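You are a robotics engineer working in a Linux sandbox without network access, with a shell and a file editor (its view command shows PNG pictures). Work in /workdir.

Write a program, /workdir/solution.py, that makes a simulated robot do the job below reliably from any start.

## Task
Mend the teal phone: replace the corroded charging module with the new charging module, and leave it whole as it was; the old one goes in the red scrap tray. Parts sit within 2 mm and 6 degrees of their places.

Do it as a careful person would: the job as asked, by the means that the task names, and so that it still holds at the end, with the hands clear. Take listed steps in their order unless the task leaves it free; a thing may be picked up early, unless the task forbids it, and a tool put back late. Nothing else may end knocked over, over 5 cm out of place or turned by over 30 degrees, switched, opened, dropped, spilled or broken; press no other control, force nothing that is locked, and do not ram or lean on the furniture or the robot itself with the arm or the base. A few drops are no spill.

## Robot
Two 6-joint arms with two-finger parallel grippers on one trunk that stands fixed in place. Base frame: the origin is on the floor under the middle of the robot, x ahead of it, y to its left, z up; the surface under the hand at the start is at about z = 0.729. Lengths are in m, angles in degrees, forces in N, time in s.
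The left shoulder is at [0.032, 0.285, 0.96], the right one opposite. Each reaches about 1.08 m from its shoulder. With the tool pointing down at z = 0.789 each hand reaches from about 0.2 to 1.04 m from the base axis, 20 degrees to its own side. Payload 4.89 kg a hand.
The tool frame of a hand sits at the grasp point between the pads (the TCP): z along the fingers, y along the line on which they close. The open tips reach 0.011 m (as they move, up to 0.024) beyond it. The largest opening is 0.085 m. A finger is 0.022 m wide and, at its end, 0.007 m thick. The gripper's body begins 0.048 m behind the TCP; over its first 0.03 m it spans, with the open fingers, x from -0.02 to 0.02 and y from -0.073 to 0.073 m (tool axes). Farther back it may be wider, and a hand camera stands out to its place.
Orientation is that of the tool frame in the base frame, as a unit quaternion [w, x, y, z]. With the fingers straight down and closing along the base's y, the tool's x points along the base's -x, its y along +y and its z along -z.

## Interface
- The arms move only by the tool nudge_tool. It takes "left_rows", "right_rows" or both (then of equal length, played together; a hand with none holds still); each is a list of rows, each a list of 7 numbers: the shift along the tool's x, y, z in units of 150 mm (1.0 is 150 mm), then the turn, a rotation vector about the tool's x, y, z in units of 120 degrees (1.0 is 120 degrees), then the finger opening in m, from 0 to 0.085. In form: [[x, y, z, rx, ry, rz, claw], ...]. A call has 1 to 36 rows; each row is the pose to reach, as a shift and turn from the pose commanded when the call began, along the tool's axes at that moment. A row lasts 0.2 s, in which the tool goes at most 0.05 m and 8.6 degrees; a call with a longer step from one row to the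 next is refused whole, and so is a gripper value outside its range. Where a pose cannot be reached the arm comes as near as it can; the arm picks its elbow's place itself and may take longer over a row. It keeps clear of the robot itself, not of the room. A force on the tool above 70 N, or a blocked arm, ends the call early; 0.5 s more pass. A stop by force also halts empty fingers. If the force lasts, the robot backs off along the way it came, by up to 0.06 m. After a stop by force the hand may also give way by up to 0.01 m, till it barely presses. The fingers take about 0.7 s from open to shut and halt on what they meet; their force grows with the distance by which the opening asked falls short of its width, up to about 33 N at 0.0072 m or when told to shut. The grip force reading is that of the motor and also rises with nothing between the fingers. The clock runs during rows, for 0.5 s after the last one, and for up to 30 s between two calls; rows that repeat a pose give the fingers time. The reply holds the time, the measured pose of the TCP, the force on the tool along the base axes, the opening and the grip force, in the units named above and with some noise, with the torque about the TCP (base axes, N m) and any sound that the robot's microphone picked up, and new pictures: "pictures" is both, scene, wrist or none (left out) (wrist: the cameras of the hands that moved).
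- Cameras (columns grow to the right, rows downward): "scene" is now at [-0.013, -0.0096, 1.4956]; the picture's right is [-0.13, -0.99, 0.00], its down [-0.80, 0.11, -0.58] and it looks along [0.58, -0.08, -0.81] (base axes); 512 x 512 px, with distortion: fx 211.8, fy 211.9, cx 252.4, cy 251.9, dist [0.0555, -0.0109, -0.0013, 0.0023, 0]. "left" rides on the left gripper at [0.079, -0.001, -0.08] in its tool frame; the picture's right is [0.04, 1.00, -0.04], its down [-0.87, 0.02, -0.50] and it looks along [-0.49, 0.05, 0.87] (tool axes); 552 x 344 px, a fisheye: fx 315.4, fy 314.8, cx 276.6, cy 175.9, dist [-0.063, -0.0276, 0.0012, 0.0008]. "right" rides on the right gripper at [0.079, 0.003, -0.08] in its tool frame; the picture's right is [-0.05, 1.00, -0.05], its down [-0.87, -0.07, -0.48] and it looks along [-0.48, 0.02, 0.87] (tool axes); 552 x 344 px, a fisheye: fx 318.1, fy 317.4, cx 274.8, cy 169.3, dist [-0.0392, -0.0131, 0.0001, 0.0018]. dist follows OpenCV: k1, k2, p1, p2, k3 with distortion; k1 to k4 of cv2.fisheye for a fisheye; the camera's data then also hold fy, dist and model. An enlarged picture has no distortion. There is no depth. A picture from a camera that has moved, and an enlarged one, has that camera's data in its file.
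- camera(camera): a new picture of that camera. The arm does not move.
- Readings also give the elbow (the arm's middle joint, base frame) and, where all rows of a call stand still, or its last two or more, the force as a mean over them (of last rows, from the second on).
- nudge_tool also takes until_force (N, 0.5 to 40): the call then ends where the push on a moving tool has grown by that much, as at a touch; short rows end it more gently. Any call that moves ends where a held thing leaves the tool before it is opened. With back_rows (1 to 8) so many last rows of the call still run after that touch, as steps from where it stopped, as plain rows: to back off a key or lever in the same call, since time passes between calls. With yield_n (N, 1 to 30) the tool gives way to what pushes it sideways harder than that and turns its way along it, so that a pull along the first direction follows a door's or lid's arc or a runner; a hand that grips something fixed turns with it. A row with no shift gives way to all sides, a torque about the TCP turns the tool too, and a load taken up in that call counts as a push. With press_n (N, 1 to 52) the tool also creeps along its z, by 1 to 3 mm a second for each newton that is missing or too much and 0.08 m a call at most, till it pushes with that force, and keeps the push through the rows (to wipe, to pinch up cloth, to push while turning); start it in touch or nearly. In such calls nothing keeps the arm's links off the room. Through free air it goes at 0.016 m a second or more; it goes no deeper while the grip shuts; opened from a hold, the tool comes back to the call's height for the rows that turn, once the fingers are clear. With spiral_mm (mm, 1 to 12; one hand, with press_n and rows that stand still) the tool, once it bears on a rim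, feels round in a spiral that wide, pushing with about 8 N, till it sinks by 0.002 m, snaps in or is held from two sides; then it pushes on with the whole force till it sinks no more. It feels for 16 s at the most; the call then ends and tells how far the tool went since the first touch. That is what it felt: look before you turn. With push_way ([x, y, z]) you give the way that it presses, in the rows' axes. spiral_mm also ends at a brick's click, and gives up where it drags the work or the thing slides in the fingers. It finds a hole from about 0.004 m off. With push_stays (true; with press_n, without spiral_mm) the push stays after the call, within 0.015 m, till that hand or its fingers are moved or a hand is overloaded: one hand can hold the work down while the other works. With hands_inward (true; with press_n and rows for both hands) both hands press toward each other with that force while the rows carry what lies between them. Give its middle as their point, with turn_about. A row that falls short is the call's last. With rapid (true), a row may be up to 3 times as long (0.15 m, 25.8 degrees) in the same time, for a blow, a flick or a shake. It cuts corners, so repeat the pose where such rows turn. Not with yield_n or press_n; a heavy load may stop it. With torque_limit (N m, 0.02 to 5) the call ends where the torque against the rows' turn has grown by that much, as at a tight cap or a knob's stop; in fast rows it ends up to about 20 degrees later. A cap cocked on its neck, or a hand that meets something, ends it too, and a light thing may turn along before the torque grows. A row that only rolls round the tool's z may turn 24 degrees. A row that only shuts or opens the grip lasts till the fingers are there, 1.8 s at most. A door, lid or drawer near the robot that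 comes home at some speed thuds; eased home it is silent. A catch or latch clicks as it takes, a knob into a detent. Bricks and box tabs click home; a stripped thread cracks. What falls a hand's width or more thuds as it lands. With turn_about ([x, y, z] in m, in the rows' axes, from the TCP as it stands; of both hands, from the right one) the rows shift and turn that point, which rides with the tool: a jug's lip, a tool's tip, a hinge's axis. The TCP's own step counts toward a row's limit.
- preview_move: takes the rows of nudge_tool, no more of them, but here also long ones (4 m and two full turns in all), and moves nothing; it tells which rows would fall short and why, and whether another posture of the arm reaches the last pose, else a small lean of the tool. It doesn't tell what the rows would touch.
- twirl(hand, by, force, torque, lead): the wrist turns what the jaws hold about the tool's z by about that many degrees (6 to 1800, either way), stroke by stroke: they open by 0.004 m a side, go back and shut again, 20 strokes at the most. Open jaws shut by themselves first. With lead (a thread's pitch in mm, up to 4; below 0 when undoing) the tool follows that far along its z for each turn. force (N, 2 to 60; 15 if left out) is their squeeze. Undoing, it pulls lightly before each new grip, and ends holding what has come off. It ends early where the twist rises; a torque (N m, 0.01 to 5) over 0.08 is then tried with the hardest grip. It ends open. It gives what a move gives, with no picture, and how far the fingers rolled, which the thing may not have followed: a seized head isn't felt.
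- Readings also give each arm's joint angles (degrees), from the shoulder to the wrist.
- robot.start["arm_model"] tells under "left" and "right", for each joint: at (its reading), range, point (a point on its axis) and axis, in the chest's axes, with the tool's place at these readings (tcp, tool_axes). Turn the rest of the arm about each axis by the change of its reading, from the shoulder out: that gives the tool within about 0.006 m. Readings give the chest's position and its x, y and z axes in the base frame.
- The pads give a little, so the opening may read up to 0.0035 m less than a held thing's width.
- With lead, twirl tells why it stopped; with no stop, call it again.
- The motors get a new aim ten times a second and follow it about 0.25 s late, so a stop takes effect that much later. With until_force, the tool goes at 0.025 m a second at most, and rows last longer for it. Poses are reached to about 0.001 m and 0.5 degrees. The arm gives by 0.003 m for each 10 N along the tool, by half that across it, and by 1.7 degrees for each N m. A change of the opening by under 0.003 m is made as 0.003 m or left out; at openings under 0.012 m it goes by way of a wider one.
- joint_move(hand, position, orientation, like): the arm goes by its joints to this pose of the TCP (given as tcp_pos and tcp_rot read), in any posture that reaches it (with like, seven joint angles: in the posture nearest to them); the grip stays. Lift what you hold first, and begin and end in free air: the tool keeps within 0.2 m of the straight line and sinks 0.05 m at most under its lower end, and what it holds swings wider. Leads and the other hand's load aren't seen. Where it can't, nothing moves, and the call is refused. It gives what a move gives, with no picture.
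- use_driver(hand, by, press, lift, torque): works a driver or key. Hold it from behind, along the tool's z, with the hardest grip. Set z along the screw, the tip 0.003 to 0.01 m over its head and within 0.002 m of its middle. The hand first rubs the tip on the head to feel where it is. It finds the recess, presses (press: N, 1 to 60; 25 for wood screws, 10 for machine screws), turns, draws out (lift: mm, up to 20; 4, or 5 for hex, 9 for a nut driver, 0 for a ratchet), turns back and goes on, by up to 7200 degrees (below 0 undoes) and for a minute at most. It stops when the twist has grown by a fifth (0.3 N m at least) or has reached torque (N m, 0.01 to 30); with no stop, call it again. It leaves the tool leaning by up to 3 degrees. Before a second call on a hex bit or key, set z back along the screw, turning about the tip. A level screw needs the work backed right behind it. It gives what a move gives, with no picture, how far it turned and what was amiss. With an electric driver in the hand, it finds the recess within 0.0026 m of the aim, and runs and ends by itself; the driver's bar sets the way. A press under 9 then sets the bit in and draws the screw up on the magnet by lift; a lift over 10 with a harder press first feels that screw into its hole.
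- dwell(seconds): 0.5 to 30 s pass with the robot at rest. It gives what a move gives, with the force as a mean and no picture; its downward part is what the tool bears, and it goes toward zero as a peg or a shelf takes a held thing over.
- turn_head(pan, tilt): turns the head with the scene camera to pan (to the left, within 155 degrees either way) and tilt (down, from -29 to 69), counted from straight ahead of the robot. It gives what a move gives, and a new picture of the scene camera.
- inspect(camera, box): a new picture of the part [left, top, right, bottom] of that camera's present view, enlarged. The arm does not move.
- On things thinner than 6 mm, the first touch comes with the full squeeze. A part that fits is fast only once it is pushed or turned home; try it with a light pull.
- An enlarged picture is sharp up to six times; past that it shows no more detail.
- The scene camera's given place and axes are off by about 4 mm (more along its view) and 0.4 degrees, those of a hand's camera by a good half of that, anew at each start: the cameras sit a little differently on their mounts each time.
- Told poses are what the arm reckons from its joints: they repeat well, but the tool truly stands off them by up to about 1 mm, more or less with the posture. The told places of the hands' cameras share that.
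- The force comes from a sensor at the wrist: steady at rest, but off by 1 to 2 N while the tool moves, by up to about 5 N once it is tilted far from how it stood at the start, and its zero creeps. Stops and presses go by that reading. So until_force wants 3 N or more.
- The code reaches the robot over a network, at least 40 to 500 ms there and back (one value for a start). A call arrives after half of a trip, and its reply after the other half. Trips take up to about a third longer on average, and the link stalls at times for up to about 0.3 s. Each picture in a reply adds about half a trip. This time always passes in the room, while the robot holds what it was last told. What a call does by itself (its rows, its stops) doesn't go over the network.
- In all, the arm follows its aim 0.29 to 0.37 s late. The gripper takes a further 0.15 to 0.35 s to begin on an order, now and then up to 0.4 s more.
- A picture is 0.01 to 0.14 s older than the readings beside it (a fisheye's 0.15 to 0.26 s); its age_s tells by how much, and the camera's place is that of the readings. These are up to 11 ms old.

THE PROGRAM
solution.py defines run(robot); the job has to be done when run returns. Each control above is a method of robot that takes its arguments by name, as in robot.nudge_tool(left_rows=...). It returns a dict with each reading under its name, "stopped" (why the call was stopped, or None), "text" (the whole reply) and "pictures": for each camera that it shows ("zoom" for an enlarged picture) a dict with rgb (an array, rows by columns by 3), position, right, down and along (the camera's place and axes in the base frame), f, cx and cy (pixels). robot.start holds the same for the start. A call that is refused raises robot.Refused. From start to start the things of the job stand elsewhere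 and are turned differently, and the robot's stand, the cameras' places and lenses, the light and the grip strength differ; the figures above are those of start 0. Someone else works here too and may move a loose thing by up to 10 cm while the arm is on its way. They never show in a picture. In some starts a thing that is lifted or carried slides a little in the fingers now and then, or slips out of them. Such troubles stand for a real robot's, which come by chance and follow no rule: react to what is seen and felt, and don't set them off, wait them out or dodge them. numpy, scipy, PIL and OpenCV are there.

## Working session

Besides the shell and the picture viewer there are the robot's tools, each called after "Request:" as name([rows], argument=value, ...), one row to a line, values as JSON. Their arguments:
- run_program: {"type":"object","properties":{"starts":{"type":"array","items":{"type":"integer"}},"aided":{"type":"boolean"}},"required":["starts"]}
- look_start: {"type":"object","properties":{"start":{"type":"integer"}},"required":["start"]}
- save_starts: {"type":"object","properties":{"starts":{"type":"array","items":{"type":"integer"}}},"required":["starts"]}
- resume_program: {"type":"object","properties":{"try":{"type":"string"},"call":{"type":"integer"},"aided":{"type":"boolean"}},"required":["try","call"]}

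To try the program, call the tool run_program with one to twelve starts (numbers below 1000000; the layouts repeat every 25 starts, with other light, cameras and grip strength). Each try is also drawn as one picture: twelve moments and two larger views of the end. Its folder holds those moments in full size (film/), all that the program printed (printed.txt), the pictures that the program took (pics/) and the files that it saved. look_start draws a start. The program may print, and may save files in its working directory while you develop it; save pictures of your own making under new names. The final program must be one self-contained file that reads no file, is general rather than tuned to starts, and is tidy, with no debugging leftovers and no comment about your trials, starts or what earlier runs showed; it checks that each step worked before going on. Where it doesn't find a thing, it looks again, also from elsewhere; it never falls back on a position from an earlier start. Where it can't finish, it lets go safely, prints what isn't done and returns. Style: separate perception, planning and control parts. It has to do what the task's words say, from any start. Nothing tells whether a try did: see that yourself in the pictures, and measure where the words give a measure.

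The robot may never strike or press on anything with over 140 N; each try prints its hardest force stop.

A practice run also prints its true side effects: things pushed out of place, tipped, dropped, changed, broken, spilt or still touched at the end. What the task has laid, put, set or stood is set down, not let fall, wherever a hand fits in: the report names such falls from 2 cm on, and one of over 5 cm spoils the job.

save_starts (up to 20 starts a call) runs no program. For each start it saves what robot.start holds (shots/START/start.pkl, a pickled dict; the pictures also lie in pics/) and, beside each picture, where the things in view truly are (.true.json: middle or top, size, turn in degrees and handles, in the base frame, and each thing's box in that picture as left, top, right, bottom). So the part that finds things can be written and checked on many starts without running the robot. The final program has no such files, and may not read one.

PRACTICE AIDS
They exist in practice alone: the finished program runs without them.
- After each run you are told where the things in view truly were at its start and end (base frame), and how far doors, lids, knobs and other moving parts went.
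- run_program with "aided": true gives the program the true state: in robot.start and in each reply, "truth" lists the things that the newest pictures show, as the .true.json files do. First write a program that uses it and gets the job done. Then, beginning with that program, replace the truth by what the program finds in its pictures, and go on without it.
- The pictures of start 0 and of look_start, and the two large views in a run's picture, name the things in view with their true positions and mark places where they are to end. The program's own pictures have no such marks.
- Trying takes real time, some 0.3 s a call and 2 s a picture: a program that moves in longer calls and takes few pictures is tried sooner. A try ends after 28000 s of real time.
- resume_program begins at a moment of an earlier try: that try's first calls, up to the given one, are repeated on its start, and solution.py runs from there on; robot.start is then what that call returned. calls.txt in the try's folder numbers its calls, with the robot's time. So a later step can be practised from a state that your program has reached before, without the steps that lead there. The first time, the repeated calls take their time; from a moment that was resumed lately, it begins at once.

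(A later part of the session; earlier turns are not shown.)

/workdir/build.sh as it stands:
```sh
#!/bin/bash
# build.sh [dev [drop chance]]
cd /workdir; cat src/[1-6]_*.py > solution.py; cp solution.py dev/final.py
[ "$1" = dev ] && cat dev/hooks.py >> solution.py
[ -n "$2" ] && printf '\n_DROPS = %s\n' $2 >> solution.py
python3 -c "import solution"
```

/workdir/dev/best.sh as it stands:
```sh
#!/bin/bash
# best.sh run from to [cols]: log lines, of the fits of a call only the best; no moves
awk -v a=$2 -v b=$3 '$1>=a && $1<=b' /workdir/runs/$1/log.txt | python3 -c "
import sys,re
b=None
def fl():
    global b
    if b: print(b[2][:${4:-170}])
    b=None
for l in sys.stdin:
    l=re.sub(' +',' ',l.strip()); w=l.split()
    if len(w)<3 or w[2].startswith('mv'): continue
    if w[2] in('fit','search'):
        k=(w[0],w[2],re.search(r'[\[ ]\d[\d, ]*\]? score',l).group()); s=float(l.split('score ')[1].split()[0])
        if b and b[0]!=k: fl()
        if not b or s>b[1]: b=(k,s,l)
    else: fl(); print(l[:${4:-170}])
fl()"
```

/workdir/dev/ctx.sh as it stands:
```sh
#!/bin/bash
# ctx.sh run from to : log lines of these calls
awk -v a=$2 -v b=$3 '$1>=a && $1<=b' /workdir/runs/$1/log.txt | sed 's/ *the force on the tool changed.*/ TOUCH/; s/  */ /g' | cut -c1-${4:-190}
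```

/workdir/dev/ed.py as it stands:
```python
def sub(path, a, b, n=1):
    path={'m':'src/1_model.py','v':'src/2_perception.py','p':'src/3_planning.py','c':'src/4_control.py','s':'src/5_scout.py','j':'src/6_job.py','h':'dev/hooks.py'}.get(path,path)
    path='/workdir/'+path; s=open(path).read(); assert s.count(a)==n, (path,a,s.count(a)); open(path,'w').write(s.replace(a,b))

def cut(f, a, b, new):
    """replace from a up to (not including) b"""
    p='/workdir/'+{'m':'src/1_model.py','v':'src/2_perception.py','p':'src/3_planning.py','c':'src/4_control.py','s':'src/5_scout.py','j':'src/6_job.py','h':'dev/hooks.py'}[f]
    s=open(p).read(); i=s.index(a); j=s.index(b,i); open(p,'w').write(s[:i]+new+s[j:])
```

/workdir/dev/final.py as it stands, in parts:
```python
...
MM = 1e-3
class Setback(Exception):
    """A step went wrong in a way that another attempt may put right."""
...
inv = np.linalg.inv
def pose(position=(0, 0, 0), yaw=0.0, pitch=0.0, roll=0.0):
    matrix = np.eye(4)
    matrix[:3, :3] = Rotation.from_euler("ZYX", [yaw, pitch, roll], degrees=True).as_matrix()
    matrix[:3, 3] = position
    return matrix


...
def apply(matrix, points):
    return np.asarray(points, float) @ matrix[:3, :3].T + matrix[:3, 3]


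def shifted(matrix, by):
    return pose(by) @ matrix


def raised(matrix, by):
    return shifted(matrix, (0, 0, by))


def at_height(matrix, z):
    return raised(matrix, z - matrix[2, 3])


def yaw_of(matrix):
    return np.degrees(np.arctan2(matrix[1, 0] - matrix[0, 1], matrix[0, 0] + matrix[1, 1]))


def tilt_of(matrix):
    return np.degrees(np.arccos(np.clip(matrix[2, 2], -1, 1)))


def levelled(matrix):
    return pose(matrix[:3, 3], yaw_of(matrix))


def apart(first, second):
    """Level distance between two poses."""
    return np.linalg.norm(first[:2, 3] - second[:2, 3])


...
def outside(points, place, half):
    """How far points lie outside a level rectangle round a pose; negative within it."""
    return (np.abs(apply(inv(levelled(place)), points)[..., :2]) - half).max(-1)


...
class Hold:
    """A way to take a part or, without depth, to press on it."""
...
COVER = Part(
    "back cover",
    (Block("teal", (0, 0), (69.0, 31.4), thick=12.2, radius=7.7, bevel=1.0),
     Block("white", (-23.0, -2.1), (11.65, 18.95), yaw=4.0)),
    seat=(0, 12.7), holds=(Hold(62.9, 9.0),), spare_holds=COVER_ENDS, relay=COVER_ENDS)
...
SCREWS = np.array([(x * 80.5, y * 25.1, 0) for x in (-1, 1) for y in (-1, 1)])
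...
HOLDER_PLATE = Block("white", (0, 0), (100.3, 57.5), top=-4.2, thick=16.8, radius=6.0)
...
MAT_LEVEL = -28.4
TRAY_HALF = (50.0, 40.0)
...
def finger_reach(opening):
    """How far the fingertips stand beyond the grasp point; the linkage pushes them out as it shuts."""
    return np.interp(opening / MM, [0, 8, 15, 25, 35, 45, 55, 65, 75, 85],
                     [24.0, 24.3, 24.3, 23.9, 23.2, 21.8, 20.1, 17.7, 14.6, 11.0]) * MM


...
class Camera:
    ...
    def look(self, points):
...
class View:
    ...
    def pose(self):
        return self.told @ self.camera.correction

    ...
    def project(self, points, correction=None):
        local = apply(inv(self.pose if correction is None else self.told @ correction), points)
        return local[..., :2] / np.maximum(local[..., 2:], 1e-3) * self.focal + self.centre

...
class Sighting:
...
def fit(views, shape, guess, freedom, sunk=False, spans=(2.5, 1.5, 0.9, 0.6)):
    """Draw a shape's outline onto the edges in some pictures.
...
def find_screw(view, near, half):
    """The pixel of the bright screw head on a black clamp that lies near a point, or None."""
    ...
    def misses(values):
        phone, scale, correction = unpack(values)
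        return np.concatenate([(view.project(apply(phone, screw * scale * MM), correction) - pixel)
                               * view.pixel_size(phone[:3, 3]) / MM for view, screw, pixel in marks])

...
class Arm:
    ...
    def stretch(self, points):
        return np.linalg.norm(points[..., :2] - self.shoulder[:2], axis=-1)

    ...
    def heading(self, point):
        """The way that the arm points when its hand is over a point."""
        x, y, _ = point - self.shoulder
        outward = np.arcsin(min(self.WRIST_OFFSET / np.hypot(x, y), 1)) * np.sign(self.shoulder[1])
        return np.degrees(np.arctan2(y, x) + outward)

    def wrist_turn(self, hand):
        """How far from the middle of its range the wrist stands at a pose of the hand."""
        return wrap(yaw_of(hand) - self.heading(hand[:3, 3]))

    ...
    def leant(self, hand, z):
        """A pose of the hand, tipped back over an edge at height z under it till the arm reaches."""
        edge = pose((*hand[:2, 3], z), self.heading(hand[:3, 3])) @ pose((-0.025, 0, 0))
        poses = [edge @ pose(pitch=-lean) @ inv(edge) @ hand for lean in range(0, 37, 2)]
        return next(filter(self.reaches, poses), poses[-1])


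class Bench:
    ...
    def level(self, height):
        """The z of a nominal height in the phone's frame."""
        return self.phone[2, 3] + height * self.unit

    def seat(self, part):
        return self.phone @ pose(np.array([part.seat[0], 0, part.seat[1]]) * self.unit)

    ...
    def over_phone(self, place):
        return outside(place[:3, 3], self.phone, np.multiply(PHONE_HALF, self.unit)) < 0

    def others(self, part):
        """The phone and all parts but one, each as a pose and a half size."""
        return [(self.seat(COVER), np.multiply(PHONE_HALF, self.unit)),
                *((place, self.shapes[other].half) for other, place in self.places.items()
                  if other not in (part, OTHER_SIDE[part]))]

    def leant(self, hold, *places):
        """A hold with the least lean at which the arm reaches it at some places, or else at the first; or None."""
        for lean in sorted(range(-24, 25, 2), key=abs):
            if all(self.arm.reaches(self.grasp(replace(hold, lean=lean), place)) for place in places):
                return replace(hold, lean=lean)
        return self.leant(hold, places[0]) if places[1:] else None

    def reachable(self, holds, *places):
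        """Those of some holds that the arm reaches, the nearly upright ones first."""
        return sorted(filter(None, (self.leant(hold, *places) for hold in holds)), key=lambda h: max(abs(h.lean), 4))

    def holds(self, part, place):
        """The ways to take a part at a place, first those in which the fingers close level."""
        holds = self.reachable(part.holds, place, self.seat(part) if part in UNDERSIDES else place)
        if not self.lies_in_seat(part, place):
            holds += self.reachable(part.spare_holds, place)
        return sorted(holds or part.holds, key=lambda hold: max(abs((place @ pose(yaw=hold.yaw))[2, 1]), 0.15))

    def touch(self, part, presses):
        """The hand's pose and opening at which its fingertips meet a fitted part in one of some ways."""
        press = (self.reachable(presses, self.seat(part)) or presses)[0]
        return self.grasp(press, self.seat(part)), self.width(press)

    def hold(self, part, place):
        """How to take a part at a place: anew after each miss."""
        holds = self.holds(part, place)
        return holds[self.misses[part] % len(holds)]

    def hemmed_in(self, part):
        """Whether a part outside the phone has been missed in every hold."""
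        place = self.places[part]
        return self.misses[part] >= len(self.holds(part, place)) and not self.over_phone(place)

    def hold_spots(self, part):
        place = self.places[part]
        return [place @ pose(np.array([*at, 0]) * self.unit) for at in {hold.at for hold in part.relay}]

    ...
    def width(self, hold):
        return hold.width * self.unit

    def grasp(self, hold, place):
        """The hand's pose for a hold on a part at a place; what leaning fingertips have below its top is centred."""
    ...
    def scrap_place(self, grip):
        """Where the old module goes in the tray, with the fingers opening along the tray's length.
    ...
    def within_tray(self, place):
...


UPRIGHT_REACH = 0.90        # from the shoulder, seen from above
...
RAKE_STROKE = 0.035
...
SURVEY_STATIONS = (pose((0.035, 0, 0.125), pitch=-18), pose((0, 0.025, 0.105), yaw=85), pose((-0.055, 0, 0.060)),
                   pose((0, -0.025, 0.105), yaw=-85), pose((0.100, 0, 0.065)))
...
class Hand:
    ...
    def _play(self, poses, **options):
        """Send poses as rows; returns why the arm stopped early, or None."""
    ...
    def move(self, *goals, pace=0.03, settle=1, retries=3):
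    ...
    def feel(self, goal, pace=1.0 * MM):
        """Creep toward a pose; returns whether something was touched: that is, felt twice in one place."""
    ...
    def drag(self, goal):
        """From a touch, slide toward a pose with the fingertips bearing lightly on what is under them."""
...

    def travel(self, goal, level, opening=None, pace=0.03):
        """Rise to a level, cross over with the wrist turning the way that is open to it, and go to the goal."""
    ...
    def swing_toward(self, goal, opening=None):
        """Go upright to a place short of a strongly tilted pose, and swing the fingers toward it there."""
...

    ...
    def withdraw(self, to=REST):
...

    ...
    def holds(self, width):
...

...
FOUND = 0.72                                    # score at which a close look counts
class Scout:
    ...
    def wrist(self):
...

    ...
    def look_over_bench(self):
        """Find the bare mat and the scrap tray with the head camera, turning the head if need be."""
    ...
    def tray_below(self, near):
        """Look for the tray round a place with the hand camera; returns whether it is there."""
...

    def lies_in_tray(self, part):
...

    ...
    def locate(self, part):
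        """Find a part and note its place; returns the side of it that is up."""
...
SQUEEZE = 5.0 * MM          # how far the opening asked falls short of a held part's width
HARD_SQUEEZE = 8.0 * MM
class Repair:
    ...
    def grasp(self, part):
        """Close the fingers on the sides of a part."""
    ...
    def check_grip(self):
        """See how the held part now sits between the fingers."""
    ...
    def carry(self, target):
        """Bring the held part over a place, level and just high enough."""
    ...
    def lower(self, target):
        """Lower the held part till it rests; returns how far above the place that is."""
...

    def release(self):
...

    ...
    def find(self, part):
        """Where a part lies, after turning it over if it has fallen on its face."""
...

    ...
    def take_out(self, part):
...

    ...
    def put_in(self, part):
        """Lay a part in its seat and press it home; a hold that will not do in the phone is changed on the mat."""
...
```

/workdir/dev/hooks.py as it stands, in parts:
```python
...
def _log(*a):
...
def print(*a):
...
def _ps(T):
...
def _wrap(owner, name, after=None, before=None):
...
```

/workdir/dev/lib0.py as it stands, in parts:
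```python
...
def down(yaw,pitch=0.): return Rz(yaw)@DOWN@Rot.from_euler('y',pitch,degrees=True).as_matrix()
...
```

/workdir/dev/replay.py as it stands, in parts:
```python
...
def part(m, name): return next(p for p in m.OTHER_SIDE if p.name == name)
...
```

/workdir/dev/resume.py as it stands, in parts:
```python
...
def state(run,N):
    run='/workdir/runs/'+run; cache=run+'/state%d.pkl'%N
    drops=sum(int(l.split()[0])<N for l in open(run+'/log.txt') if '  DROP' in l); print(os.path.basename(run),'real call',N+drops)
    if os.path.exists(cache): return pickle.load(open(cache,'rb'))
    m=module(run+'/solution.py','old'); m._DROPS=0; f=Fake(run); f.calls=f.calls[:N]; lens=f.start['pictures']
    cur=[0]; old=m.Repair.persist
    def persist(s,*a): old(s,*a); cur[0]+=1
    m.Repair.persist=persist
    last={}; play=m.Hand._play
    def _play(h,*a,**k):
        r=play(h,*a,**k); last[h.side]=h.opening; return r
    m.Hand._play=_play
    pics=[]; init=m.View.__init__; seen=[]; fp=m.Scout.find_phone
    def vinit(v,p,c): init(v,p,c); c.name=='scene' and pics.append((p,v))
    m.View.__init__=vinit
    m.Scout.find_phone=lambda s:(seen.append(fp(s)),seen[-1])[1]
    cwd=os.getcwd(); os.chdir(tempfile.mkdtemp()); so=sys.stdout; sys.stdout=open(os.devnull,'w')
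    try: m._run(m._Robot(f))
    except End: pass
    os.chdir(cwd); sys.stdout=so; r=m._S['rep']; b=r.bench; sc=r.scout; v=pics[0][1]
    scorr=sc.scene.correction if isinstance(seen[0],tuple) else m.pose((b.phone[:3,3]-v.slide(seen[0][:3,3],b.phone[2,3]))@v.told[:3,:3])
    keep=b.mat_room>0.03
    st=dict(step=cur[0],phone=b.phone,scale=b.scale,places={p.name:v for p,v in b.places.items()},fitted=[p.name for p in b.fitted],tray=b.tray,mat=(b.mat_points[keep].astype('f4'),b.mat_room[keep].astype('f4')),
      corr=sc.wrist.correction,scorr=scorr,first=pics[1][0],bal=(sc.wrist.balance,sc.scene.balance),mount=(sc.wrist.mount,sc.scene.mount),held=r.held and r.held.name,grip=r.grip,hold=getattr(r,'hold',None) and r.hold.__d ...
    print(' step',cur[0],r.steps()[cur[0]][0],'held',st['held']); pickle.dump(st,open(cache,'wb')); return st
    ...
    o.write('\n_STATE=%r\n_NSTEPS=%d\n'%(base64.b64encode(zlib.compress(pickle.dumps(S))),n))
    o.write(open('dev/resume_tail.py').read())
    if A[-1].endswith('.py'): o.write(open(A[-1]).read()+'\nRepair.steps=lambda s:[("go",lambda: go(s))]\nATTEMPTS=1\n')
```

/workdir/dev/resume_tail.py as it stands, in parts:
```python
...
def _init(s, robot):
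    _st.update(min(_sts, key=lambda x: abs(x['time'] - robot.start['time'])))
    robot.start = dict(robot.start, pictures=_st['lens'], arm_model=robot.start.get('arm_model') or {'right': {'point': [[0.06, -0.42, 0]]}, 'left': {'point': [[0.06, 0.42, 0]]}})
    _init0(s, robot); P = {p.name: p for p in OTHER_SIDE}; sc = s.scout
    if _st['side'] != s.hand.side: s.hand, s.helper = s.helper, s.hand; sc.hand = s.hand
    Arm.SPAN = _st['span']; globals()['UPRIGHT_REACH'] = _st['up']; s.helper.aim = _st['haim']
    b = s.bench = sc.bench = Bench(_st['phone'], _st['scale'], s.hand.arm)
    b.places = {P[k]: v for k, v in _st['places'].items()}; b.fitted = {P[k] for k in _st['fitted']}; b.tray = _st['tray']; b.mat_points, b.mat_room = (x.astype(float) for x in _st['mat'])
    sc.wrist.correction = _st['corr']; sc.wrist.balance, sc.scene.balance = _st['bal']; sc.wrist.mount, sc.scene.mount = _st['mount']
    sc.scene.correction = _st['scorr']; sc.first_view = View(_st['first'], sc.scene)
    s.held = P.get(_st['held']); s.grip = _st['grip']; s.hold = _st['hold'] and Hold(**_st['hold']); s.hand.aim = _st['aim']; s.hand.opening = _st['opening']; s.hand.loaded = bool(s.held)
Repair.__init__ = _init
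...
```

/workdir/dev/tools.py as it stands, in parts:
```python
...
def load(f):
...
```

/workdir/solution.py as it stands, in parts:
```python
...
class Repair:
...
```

```bash
cd /workdir && cat > /tmp/e1.py <<'E'
from ed import sub, cut
# --- press every part in its middle with closed fingers
sub('m', '''    presses: tuple = (Hold(0, 0),)  # the ways to press it home
''', '''    middle: float = 0.0             # the height at which closed fingers meet it to press it home
''')
sub('m', '''for at in product((34.85, -34.85), (5.5, -5.5))),
    presses=(Hold(63, 0, yaw=90), Hold(0, 0, (-34.85, 0))))''', '''for at in product((34.85, -34.85), (5.5, -5.5))), middle=-6.2)''')
cut('p', '    def touch(self, part, presses):', '    def hold(self, part, place):', '''    def touch(self, part, *presses):
        """The hand's pose and opening at which its fingertips meet a fitted part in one of some ways."""
        top = raised(self.seat(part), part.middle * self.unit)
        press = (self.reachable(presses, top) or presses)[0]
        return self.grasp(press, top), self.width(press)

    def brace(self, arm):
        """The pose at which an arm's closed fingers bear on the holder's plate, lying back out of the other's way."""
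        spot = min((apply(self.phone, np.array([-90, y, HOLDER_PLATE.top]) * self.unit) for y in (-50, 50)),
                   key=arm.stretch)
        return self.grasp(Hold(0, 0, lean=60), pose(spot, arm.heading(spot)))

''')
sub('s', '.touch(COVER, (Hold(20, 0), Hold(20, 0, (-50, 0))))', '.touch(COVER, Hold(20, 0), Hold(20, 0, (-50, 0)))')
sub('j', 'bench.touch(part, part.presses)', 'bench.touch(part, Hold(0, 0))')

# --- follow the holder
sub('m', '''def wrap(angle):''', '''def level_move(before, after):
    """The level turn and shift that best takes some points to others."""
    first, second = ((points - points.mean(0)) @ (1, 1j, 0) for points in (before, after))
    return pose(after.mean(0), np.angle(np.vdot(first, second), deg=True)) @ pose(-before.mean(0))


def wrap(angle):''')
sub('v', '"""The pixel of the bright screw head on a black clamp that lies near a point, or None."""',
         '"""Where a bright screw head on a black clamp shows near a point and at its height, or None."""')
sub('v', 'return view.project(centre) if np.std', 'return centre if np.std')
sub('v', '''    return [mark for mark in marks if mark[2] is not None]
''', '''    return [(view, screw, view.project(point)) for view, screw, point in marks if point is not None]


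def screws_near(view, points):
    """Those of some points near which a picture shows a screw head, and where it shows them."""
    pairs = [(point, find_screw(view, point, 0.012)) for point in points]
    return np.reshape([pair for pair in pairs if pair[1] is not None], (-1, 2, 3)).swapaxes(0, 1)
''')
sub('p', '''    def lies_in_seat(self, part, place,''', '''    def move_phone(self, move):
        self.places = {part: move @ place if self.over_phone(place) else place for part, place in self.places.items()}
        self.phone = move @ self.phone

    def lies_in_seat(self, part, place,''')
sub('s', '''        self.first_view = None  ''', '''        self.landmarks = []                     # stations, each with where the screws show from it in the phone's frame
        self.first_view = None  ''')
sub('s', '''    def measure_phone(self, phone):''', '''    def look_at_holder(self, phone, station):
        self.hand.travel(self.hand.arm.leant(phone @ station, phone[2, 3]), phone[2, 3] + 0.06, opening=0.012)
        return self.wrist.look(apply(phone, SCREWS * (1.3, 2.4, 0) * MM))

    def measure_phone(self, phone):''')
sub('s', '''            self.hand.travel(self.hand.arm.leant(phone @ station, phone[2, 3]), phone[2, 3] + 0.06, opening=0.012)
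            view = self.wrist.look(apply(phone, SCREWS * (1.3, 2.4, 0) * MM))
''', '''            view = self.look_at_holder(phone, station)
''')
sub('s', '''                    return phone, scale
''', '''                    return phone, scale, views
''')
sub('s', '''        phone, scale = self.measure_phone(seen)
''', '''        phone, scale, views = self.measure_phone(seen)
''')
sub('s', '''@ view.told[:3, :3])
        return self.bench
''', '''@ view.told[:3, :3])
        screws = apply(self.bench.phone, SCREWS * self.bench.unit)
        shown = [apply(inv(self.bench.phone), screws_near(view, screws)[1]) for view in views]
        self.landmarks = sorted(zip(2 * SURVEY_STATIONS, shown), key=lambda landmark: -len(landmark[1]))
        return self.bench

    def follow_phone(self):
        """See whether the holder has slid, as it may under a pull, and move the phone's frame along."""
        for station, screws in self.landmarks:
            before, after = screws_near(self.look_at_holder(self.bench.phone, station), apply(self.bench.phone, screws))
            if len(before) >= 2 and np.abs(apply(move := level_move(before, after), before) - after).max() < 0.5 * MM:
                return self.bench.move_phone(move)
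        raise Setback("the holder is no longer where it stood")
''')
sub('j', '''    def take_out(self, part):
''', '''    def take_out(self, part):
        self.scout.follow_phone()
''')
sub('j', '''        bench = self.bench
        if not bench.lies_in_seat(part, self.find(part)):''', '''        bench = self.bench
        self.scout.follow_phone()
        if not bench.lies_in_seat(part, self.find(part)):''')

# --- pulling
cut('j', '    def pull(self):', '    def check_grip(self):', '''    def brace(self):
        """Bear on the holder with the other hand, lest a hard pull tip it."""
        helper, spot = self.helper, self.bench.brace(self.helper.arm)
        helper.swing_toward(raised(spot, 0.012), opening=0)
        if helper.feel(raised(spot, 0.012), pace=4 * MM) or not helper.feel(raised(spot, -6 * MM)):
            raise Setback("the other hand did not meet the holder's plate")
        helper.move(raised(helper.aim, -5 * MM), pace=2 * MM)

    def pull(self, part, stroke, squeeze):
        """Draw a part straight up out of its snap fit."""
        hand = self.hand
        hand.sounds, rest = "", hand.force[2]
        try:
            self.grasp(part, squeeze)
            start = hand.aim
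            hand.move(raised(start, stroke), pace=3 * MM)
            if "pop" not in hand.sounds and rest - hand.force[2] > 5:
                hand.move(start, pace=3 * MM)
                raise Setback(f"the {part.name} did not come free")
            if not hand.holds(self.bench.width(self.hold)):
                raise Setback(f"the {part.name} has left the fingers")
            self.bench.fitted.remove(part)
        finally:
            if "pop" in hand.sounds:
                self.bench.fitted.discard(part)

    def pick(self, part):
        """Take a part up; a fitted one gently at first, and then firmly with the holder held down."""
        if part not in self.bench.fitted:
            self.grasp(part, SQUEEZE)
            self.hand.move(raised(self.hand.aim, 0.008), pace=3 * MM, settle=0)
        elif part not in self.stubborn:
            self.pull(part, 0.016, SQUEEZE)
        else:
            try:
                self.brace()
                self.pull(part, 0.026, HARD_SQUEEZE)
            finally:
                self.helper.move(raised(self.helper.pose, 0.012), pace=4 * MM)
                self.helper.withdraw()
        self.bench.misses[part] = self.rakes = 0

''')
E
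grep -h -o "survey 1[0-9] ([^)]*)" runs/03[5-9]*/log.txt runs/041*/log.txt | awk '{printf "%.0f %.0f %.0f\n",$3=substr($3,2)/10,$4/10,$7}' | sort -u | tr '\n' ';'
```

```text
61 4 -17;61 4 -18;61 4 18;63 12 11;63 3 15;64 -4 -12;64 7 -1;64 7 -2;66 5 12;67 -5 -0;67 -5 0;68 -5 14;68 16 24;69 2 9;73 -9 15;79 10 -14;87 13 -3;87 13 -4;
```

```bash
cd /workdir && python3 - <<'E'
s=open('/tmp/e1.py').read()
i=s.index('    def brace(self, arm):'); j=s.index("''')",i)
s=s[:i]+'''    def brace(self, arm):
        """The pose at which an arm's closed fingers bear on its side of the holder, lying back out of the way."""
        side = np.sign(arm.shoulder[1])
        plate = at_height(self.phone, self.level(HOLDER_PLATE.top))
        return self.grasp(Hold(0, 0, (35, 50 * side), yaw=90 * side, lean=-55), plate)

'''+s[j:]
s=s[:s.index('# --- pulling')]
s+='''
# --- pulling
sub('c', """    def travel(self, goal,""", """    def bear_down(self, force):
        \\"\\"\\"From a touch, push straight down and keep the push till the hand is next moved.\\"\\"\\"
        down = -(self.aim @ self.TOOL_AXES)[2, :3]
        self._play([self.aim] * 10, press_n=force, push_way=down.tolist(), push_stays=True)
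        self.aim = self.pose

    def travel(self, goal,""")
sub('j', """        self.stubborn = set()               # fitted parts that a gentle grip has not pulled free
""", """        self.stubborn = False               # whether a gentle pull has been tried on the part that is to come out
""")
sub('j', 'def grasp(self, part):', 'def grasp(self, part, squeeze):')
sub('j', 'HARD_SQUEEZE if part in self.stubborn else SQUEEZE):', 'squeeze):')
cut('j', '    def pull(self):', '    def check_grip(self):', open('/tmp/pull.txt').read())

# --- the tray
sub('p', "np.multiply(TRAY_HALF, MM)) < -0.012", "np.multiply(TRAY_HALF, MM)) < -0.003")
cut('p', '    def ways_out(self, part, spots):', '    def width(self, hold):', open('/tmp/ways.txt').read())
cut('j', '    def rake(self, part, spots):', '    def find(self, part):', open('/tmp/rake.txt').read())
cut('j', '    def scrap(self, part):', '    def put_in(self, part):', open('/tmp/scrap.txt').read())
sub('s', """    def confirm(self, part, place):""", """    def accept(self, sighting):
        \\"\\"\\"The pose of a sighting that is good enough, or None; the tray's walls hide some of what lies in it.\\"\\"\\"
        return sighting.pose if sighting.score > FOUND - 0.15 * self.bench.within_tray(sighting.pose) else None

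    def confirm(self, part, place):""")
sub('s', "return sighting.pose if sighting.score > FOUND else None", "return self.accept(sighting)", 2)
'''
open('/tmp/e1.py','w').write(s)
E
cat > /tmp/pull.txt <<'E'
    def pull(self, part, stroke, squeeze):
        """Draw a part straight up out of its snap fit."""
        bench, hand = self.bench, self.hand
        hand.sounds, unloaded, loose = "", hand.force[2], False
        try:
            self.grasp(part, squeeze)
            if not self.stubborn:
                self.stubborn = True
                bench.misses[part] -= 1     # so that a firm pull comes with the same hold
            hand.move(raised(hand.aim, stroke), pace=3 * MM)
            loose = hand.holds(bench.width(self.hold)) and unloaded - hand.force[2] < 7
        finally:
            if loose or "pop" in hand.sounds:
                bench.fitted.remove(part)
        if part in bench.fitted:
            hand.feel(raised(hand.aim, -stroke), pace=3 * MM)
            raise Setback(f"the {part.name} did not come free")

    @contextmanager
    def holder_braced(self):
        """Keep the holder down with the other hand for a while."""
        helper, spot = self.helper, self.bench.brace(self.helper.arm)
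        above = raised(spot, 0.02)
        away = above @ pose((0, 0, 0.10))
        try:
            helper.swing_toward(away, opening=0)
            if helper.feel(above, pace=5 * MM) or not helper.feel(raised(spot, -8 * MM), pace=2 * MM):
                raise Setback("the other hand did not meet the holder")
            helper.bear_down(18)
            yield
        finally:
            helper.move(raised(helper.aim, 0.02), away, pace=0.01)
            helper.withdraw()

    def pick(self, part):
        """Take a part up; a fitted one gently at first. A firm pull near the holder's end would tip that."""
        if part not in self.bench.fitted:
            self.grasp(part, SQUEEZE)
            self.hand.move(raised(self.hand.aim, 0.008), pace=3 * MM, settle=0)
        elif not self.stubborn:
            self.pull(part, 0.016, SQUEEZE)
        else:
            with self.holder_braced() if part.seat[0] < -40 else nullcontext():
                self.pull(part, 0.022, HARD_SQUEEZE)
        self.bench.misses[part], self.rakes, self.stubborn = 0, 0, False

E
cat > /tmp/ways.txt <<'E'
    def ways_out(self, part, spots):
        """Level poses at some spots with x pointing into the open, best first; by choice across a spot's own x."""
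        things = [*self.others(part), (self.phone, np.multiply(HOLDER_PLATE.half, self.unit))]
        if self.tray is not None:
            things.append((self.tray, np.multiply(TRAY_HALF, MM)))

        def merit(way):
            end = apply(way, (3 * RAKE_STROKE, 0, 0))
            room = min(0.04, *(outside(end, *thing) for thing in things))
            return room + 0.025 * abs(way[:3, 0] @ spots[0][:3, 1]) - max(self.arm.stretch(end), UPRIGHT_REACH)

        ways = [levelled(spot) @ pose(yaw=turn) for spot in spots for turn in (90, -90, 0, 180)]
        return sorted(ways, key=merit, reverse=True)

    def raking(self, part, spots, attempt):
        """The way to rake a part by one of some spots, and with how many strokes; few in the tray, which slides."""
        if not any(map(self.within_tray, spots)):
            return self.ways_out(part, spots)[attempt % 3], 3
        spot = min(spots, key=lambda spot: apart(spot, self.tray))
        x, y = self.tray[:2, 3] - spot[:2, 3]
        return pose(spot[:3, 3], np.degrees(np.arctan2(y, x))), int(attempt < TRAY_RAKES)

E
cat > /tmp/rake.txt <<'E'
    def rake(self, part, spots):
        """Draw a part into the open by one of some spots on it; one that stands on edge is laid flat by that."""
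        bench, hand = self.bench, self.hand
        way, strokes = bench.raking(part, spots, self.rakes)
        self.rakes += 1
        start = at_height(way @ pose((-3 * MM, 0, 0)), bench.travel_level + 0.02)
        start = hand.arm.leant(start @ pose(yaw=180 * (abs(hand.arm.wrist_turn(start)) > 90)), bench.travel_level)
        hand.travel(start, start[2, 3], opening=0)
        for _ in range(strokes):
            if hand.feel(at_height(hand.aim, bench.level(MAT_LEVEL - 4) + finger_reach(0)), pace=2 * MM):
                hand.drag(shifted(hand.aim, way[:3, 0] * RAKE_STROKE))
        hand.move(at_height(hand.aim, start[2, 3]), pace=0.012)

    def bring_to_hand(self, part):
        """Locate a part, raking it out if it cannot be taken as it lies; returns the side of it that is up."""
        try:
            side = self.scout.locate(part)
            if not self.bench.hemmed_in(side):
                return side
            self.bench.misses[side] = 0
            self.rake(side, self.bench.hold_spots(side))
        except Stray as stray:
            self.rake(part, [stray.place])
        return self.scout.locate(part)

E
cat > /tmp/scrap.txt <<'E'
    def lay_in_tray(self):
        bench = self.bench
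        for _ in range(3):
            expected = bench.tray
            self.carry(bench.scrap_place(self.grip))
            if not self.scout.tray_below(expected):
                raise Setback("the scrap tray is no longer where it stood")
            if apart(bench.tray, expected) < 0.012:
                break
        self.check_grip()
        if self.lower(bench.scrap_place(self.grip)) > 6 * MM:
            bench.tray = None
            raise Setback(f"the {self.held.name} does not get down into the tray")
        self.release()

    def scrap(self, part):
        """Lay a part in the scrap tray, unless it is seen to lie there."""
        bench, scout = self.bench, self.scout
        if part in bench.fitted:
            scout.follow_phone()
        side = self.bring_to_hand(part)
        if not scout.lies_in_tray(side):
            if bench.tray is None:
                scout.look_over_bench()
                side = scout.locate(part)
            self.pick(side)
            self.lay_in_tray()
            side = scout.locate(part)
            if not scout.lies_in_tray(side):
                raise Setback(f"the {part.name} is not in the tray")
        if tilt_of(bench.places[side]) > 15 and self.rakes < TRAY_RAKES:
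            self.rake(side, [bench.places[side]])
            raise Setback(f"the {part.name} leant on the tray's rim")

E
PYTHONPATH=dev python3 /tmp/e1.py && PYTHONPATH=dev python3 - <<'E'
from ed import sub
sub('m','from contextlib import suppress','from contextlib import contextmanager, nullcontext, suppress')
sub('p','RAKE_STROKE = 0.035\n','RAKE_STROKE = 0.012\nTRAY_RAKES = 3\n')
sub('h',"_wrap(Repair, 'grasp', lambda r, s, p: _log('  hold', s.hold))","_wrap(Repair, 'grasp', lambda r, s, *a: _log('  hold', s.hold))\n_wrap(Bench, 'move_phone', None, lambda b, mv: _log('  follow', _ps(inv(b.phone) @ mv @ b.phone), '%.2f' % yaw_of(mv)))")
sub('h',"_wrap(None, 'find_screw', lambda r, v, n, h: r is None and _log('  no screw', v.id, n * 1000))","_wrap(None, 'screws_near', lambda r, v, p: _log('  screws', v.id, len(p), len(r[0])))")
E
./build.sh dev && awk 'length>120' dev/final.py
```

```text
(no output)
```

```bash
cd /workdir && PYTHONPATH=dev python3 - <<'E'
from ed import sub
sub('dev/resume.py',"lens=lens,","lens=lens,landmarks=getattr(sc,'landmarks',None),")
sub('dev/resume_tail.py',"    s.held = P.get","    sc.landmarks = _st.get('landmarks') or [(SURVEY_STATIONS[1], SCREWS * b.unit)]\n    s.held = P.get")
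E
python3 dev/resume.py -n 2 041_start38:125
```

```text
041_start38 real call 125
 step 7 put the corroded module in the scrap tray held None
```

Request:
resume_program(try="041_start38", call=125)

```text
start 38: the program ran to its end; ended at 464 s after 71 calls; force stops 1, the hardest at 70 N; side effects: none; picture: runs/048_start38/film.png
truly, at the start (base frame, m): phone body middle [0.868, 0.13, 0.754], turned -94.0 degrees; charging module middle [0.846, -0.008, 0.743], turned -85.0 degrees; teal back cover middle [0.868, 0.13, 0.757], turned -94.0 degrees; scrap top [0.926, -0.091, 0.737], turned -103.0 degrees
truly, at the end (base frame, m): phone body middle [0.866, 0.132, 0.754], turned -94.0 degrees; charging module middle [0.823, 0.135, 0.755], turned -94.0 degrees; link strip middle [0.585, 0.255, 0.728], turned -94.0 degrees; speaker box middle [0.678, 0.257, 0.729], turned -93.0 degrees; flat battery middle [0.693, 0.008, 0.728], turned -94.0 degrees; teal back cover middle [0.648, 0.134, 0.731], turned -94.0 degrees; corroded charging module middle [0.914, -0.076, 0.739], turned -98.0 degrees; scrap top [0.923, -0.088, 0.737], turned -101.0 degrees
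Trying again: the corroded module leant on the tray's rim
Trying again: stopped in row 1 (left hand): the force on the tool passed its limit at 70 N (the readings are from after the stop); the commanded pose 
The phone is mended and the corroded module lies in the scrap tray.
```

```bash
cd /workdir && dev/best.sh 048_start38 0 400 150 | head -80
```

```text
0 0.0 == scrap corroded module
2 288.9 fit corroded module [1] score 0.08 seat (110.4 -203.2 12.6 | 34.0 -7.7 -10.1) chg (-1.3 0.0 0.2 | -0.3 -0.3 0.0)
2 288.9 -hunt corroded module
2 288.9 -seek corroded module
4 293.7 search corroded module 2 score 0.59 (912.0 -49.8 752.4 | -15.0 0.0 0.0)
4 293.7 fit corroded module [2] score 0.91 seat (102.7 -177.9 -9.8 | -11.4 -4.2 32.6) chg (-3.2 -2.3 19.2 | 1.7 -3.9 12.6)
6 299.2 fit corroded module [2, 3] score 0.92 seat (102.5 -178.1 -9.3 | -10.9 -3.0 31.2) chg (-0.0 0.2 0.6 | -0.3 1.8 -2.5)
6 299.2 fit corroded module [3] score 0.89 seat (102.5 -178.1 -9.0 | -11.0 -2.7 28.9) chg (-0.1 0.1 0.2 | -0.2 0.2 -2.1)
8 303.4 tray 4 score 0.84 (930.5 -91.1 742.3 | 80.0 0.0 0.0) [None, None]
8 303.4 -rake corroded module
13 324.7 PRINT Trying again: the corroded module leant on the tray's rim
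13 324.7 -let_go
13 324.7 == scrap corroded module
15 331.2 fit corroded module [5] score 0.11 seat (103.2 -180.4 -9.7 | -10.1 -3.2 28.9) chg (1.1 -2.2 0.4 | 1.0 -0.0 0.0)
15 331.2 -hunt corroded module
15 331.2 -seek corroded module
17 336.7 search corroded module 6 score 0.69 (919.1 -76.2 730.5 | -5.0 0.0 0.0)
17 336.7 fit corroded module [6] score 0.78 seat (107.8 -203.7 -21.8 | -5.4 4.4 -0.8) chg (-0.1 0.0 0.1 | -0.0 0.0 0.0)
19 343.6 fit corroded module [6, 7] score 0.48 seat (104.8 -203.0 -17.5 | -5.5 6.0 -0.2) chg (-3.4 0.4 4.0 | -0.1 1.6 0.6)
19 343.6 fit corroded module [7] score 0.92 seat (101.9 -202.6 -16.7 | -5.1 -0.8 -0.3) chg (-3.0 0.1 0.5 | 0.4 -6.7 -0.2)
21 349.7 tray 8 score 0.84 (930.5 -87.5 742.3 | 80.0 0.0 0.0) [None, None]
21 349.7 == put_in new module
23 355.9 screws 9 4 4
23 355.9 follow (-1.3 1.1 0.0 | -0.1 0.0 0.0) -0.14
23 355.9 -hunt new module
25 361.9 newcomer new module 10 None None
27 364.6 search new module 11 score 0.68 (850.3 -6.5 737.2 | 5.0 0.0 0.0)
27 364.6 -seek new module
29 372.5 search new module 12 score 0.77 (845.5 -7.1 740.8 | 5.0 0.0 0.0)
29 372.5 fit new module [12] score 0.94 seat (32.1 -141.4 -11.9 | 8.6 0.9 -0.3) chg (-9.3 1.1 15.1 | 0.0 0.9 -0.3)
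31 377.4 fit new module [12, 13] score 0.96 seat (32.1 -141.5 -11.8 | 8.6 0.4 -0.2) chg (0.1 -0.1 0.0 | 0.1 -0.5 0.1)
31 377.4 fit new module [13] score 0.95 seat (32.3 -141.5 -11.8 | 8.7 0.2 -0.1) chg (0.1 -0.1 -0.1 | 0.1 -0.1 0.1)
31 377.4 -grasp new module
36 389.8 hold Hold(width=41.8, depth=3.4, at=(0, 0), yaw=0.0, play=5, tight=False, lean=0)
37 391.5 -carry
39 394.5 fit new module [14] score 0.96 seat (-0.6 0.2 13.0 | -0.2 0.4 -0.3) chg (-0.6 0.3 0.3 | -0.1 0.5 -0.0)
39 394.5 slide new module (-0.6 0.3 0.3 | -0.1 0.5 -0.0)
39 394.5 -lower
43 401.4 PRINT Trying again: stopped in row 1 (left hand): the force on the tool passed its limit at 70 N (the readings are from after the stop); the 
43 401.4 -let_go
45 404.7 == put_in new module
48 411.1 screws 15 4 4
48 411.1 follow (0.1 0.0 0.0 | -0.0 0.0 0.0) -0.01
50 416.7 fit new module [16] score 0.52 seat (0.7 -0.0 2.0 | 0.8 0.7 -0.0) chg (0.7 -0.2 -2.8 | 1.0 0.6 -0.2)
50 416.7 -hunt new module
50 416.7 -seek new module
52 420.9 search new module 17 score 0.73 (822.7 135.4 752.4 | 0.0 0.0 0.0)
52 420.9 fit new module [17] score 0.87 seat (0.6 -0.0 -0.6 | 0.6 0.1 -0.1) chg (-2.6 0.7 4.6 | -2.9 0.1 -0.1)
54 426.4 fit new module [17, 18] score 0.90 seat (-0.6 0.1 1.5 | 0.7 0.6 0.2) chg (-1.2 0.2 2.1 | 0.0 0.5 0.4)
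54 426.4 fit new module [18] score 0.98 seat (-0.7 0.2 1.6 | 0.8 0.4 0.1) chg (-0.1 0.1 0.1 | 0.1 -0.2 -0.1)
54 426.4 -press_home new module
58 436.6 proud 1.0
69 456.5 proud 0.0
70 457.8 PRINT The phone is mended and the corroded module lies in the scrap tray.
70 457.8 -let_go
71 463.4 real 160 s cpu 7 s pics 18
```

```bash
cd /workdir && dev/ctx.sh 048_start38 36 46 220; dev/ctx.sh 048_start38 8 13 200; python3 - <<'E'
import pickle
st,calls=pickle.load(open('runs/048_start38/calls.pkl','rb'))
for i in (42,43):
    n,k,r=calls[i-1]
    print(i,n,{a:[[round(x,5) for x in row] for row in b[:3]] if isinstance(b,list) else b for a,b in k.items()})
    print('\n'.join(l for l in r['text'].splitlines() if not l.startswith(('right','chest','head '))))
E
grep -l "passed its limit" runs/*/log.txt
```

```text
 36 389.8 mvL tip (-16.0 -141.5 -9.3 | 8.5 0.1 -0.2) err [ 0.47 -0.12 -0.34] w 37.5/32.8 g 20 f [0.2 0.5 1. ] 
 36 389.8 hold Hold(width=41.8, depth=3.4, at=(0, 0), yaw=0.0, play=5, tight=False, lean=0)
 37 391.5 mvL tip (-16.1 -141.6 -1.7 | 8.5 0.1 -0.2) err [ 0.57 -0.02 0.06] w 37.5/32.8 g 21 f [ 0.1 0.4 -0.4] 
 37 391.5 -carry
 38 394.5 mvL tip (-48.2 0.0 15.3 | -0.4 -0.0 -0.5) err [ 0.01 -0.02 -0.09] w 37.5/32.8 g 20 f [-0.6 -0.6 0.5] 
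 39 394.5 fit new module [14] score 0.96 seat (-0.6 0.2 13.0 | -0.2 0.4 -0.3) chg (-0.6 0.3 0.3 | -0.1 0.5 -0.0) 
 39 394.5 slide new module (-0.6 0.3 0.3 | -0.1 0.5 -0.0)
 39 394.5 -lower
 40 396.6 mvL tip (-47.8 -0.0 15.3 | -0.4 -0.5 0.1) err [ 0.22 -0.02 -0.05] w 37.5/32.8 g 20 f [-0.3 -0.1 -0.2] 
 41 398.5 mvL F tip (-47.4 0.2 7.3 | -0.4 -0.5 0.1) err [-0.18 -0.22 0.18] w 37.5/32.8 g 21 f [-0.1 -0.1 0.2] 
 42 400.3 mvL F tip (-47.1 0.1 6.3 | -0.4 -0.6 0.1) err [-0.48 -0.12 0. ] w 28.1/32.8 g 0 f [-1.5 0.4 11.2] : TOUCH
 43 401.4 mvL F tip (-47.6 0.0 6.4 | -0.4 -0.3 0.0) err [0. 0. 0.] w 30.4/32.8 g 0 f [0. 0.3 2. ] stops so far: 1, the hardest at 70 N : the force on the tool passed its limit a
 43 401.4 PRINT Trying again: stopped in row 1 (left hand): the force on the tool passed its limit at 70 N (the readings are from after the stop); the commanded pose is now the measured one
 43 401.4 -let_go
 44 403.2 mvL tip (-47.7 -0.1 8.0 | -0.4 -0.3 0.0) err [ 0.1 0.1 -0.1] w 42.8/42.8 g 0 f [-0.3 -0.1 0.1] stops so far: 1, the hardest at 70 N 
 45 404.7 mvL tip (-47.8 -0.2 21.0 | -0.4 -0.3 0.0) err [ 0.2 0.2 -0.34] w 42.8/42.8 g 0 f [ 0. -0.1 -0.3] stops so far: 1, the hardest at 70 N 
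 45 404.7 == put_in new module
 46 406.0 mvL tip (-47.8 -0.3 38.1 | -0.4 -0.3 0.0) err [ 0.2 0.3 -0.16] w 42.8/42.8 g 0 f [-0.1 0.1 -0.2] stops so far: 1, the hardest at 70 N 
 8 303.4 tray 4 score 0.84 (930.5 -91.1 742.3 | 80.0 0.0 0.0) [None, None]
 8 303.4 -rake corroded module
 9 311.2 mvL tip (53.2 -175.6 46.0 | -64.4 -10.8 11.6) err [ 0.27 0.19 -0.22] w 0.0/0.0 g 24 f [-1.6 0.6 1. ] 
 10 318.3 mvL F tip (53.6 -175.5 -9.0 | -64.4 -10.8 11.6) err [-0.24 0.01 0. ] w 0.0/0.0 g 25 f [-1.5 1.1 2. ] ): TOUCH
 11 319.8 mvL F tip (53.6 -175.5 -9.0 | -64.4 -10.8 11.6) err [-0.24 0.01 0. ] w 0.0/0.0 g 25 f [-1.4 0.6 2.6] : TOUCH
 12 322.5 mvL F tip (58.3 -186.5 -9.2 | -64.4 -10.8 11.6) err [0.39 0.28 0.2 ] w 0.0/0.0 g 25 f [-1.4 1.1 1.9] 
 13 324.7 mvL tip (58.8 -186.4 45.1 | -64.4 -10.8 11.6) err [-0.5 -0.1 0.68] w 0.0/0.0 g 26 f [-1.6 0.8 0.1] 
 13 324.7 PRINT Trying again: the corroded module leant on the tray's rim
 13 324.7 -let_go
 13 324.7 == scrap corroded module
42 nudge_tool {'left_rows': [[5e-05, 2e-05, 0.00667, 0.0, 0.0, 0.0, 0.03281], [9e-05, 4e-05, 0.01333, 0.0, 0.0, 0.0, 0.03281], [0.00014, 7e-05, 0.02, 0.0, 0.0, 0.0, 0.03281]], 'until_force': 3.5}
time: 400.3
left_tcp_pos: [0.8199, 0.1361, 0.7822]
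left_tcp_rot: [0.005, 0.034, 0.999, 0.001]
left_wrist_force: [-1.5, 0.4, 11.2]
left_ft_torque: [0.05, -0.3, 0.04]
left_gripper_width: 0.0281
left_grasp_force: 0.2
left_joint angles: [11.0, 55.3, 0.0, 61.9, 117.7, 90.2, 7.2]
left_elbow: [0.4021, 0.3461, 1.202]
left joints allow a turn about the tool's z of: [180.0, -160.0]
stopped in row 4 (left hand): the force on the tool changed by as much as was asked; the commanded pose now lies on the row's line, as far along as the tool got
43 nudge_tool {'left_rows': [[5e-05, 2e-05, 0.00651, 0.0, 0.0, 0.0, 0.03281], [9e-05, 4e-05, 0.01302, 0.0, 0.0, 0.0, 0.03281], [0.00014, 6e-05, 0.01952, 0.0, 0.0, 0.0, 0.03281]], 'until_force': 3.5}
time: 401.4
left_tcp_pos: [0.8195, 0.1361, 0.7822]
left_tcp_rot: [0.003, 0.034, 0.999, 0.0]
left_wrist_force: [0.0, 0.3, 2.0]
left_ft_torque: [0.0, 0.0, 0.03]
left_gripper_width: 0.0304
left_grasp_force: 0.4
left_joint angles: [11.0, 55.3, 0.0, 61.8, 117.5, 90.1, 7.1]
left_elbow: [0.4011, 0.346, 1.202]
left joints allow a turn about the tool's z of: [180.0, -160.0]
stops so far: 1, the hardest at 70 N
stopped in row 1 (left hand): the force on the tool passed its limit at 70 N (the readings are from after the stop); the commanded pose is now the measured one
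runs/007_start0/log.txt
runs/020_start27/log.txt
runs/027_start51/log.txt
runs/041_start88/log.txt
runs/048_start38/log.txt
```

```bash
cd /workdir && PYTHONPATH=dev python3 - <<'E'
from ed import sub
sub('c','''                raise Setback(stopped)
            if last is not None''','''                raise Setback(stopped)
            if self.loaded and not self.squeezes:
                raise Setback("the part has left the fingers")
            if last is not None''')
E
./build.sh dev && cat >> solution.py <<'E'
_wrap(Repair, 'pick', None, lambda s, p: p in s.bench.fitted and setattr(s, 'stubborn', True))
_st0 = Repair.steps
Repair.steps = lambda s: _st0(s)[:8]
E
```

```text
(no output)
```

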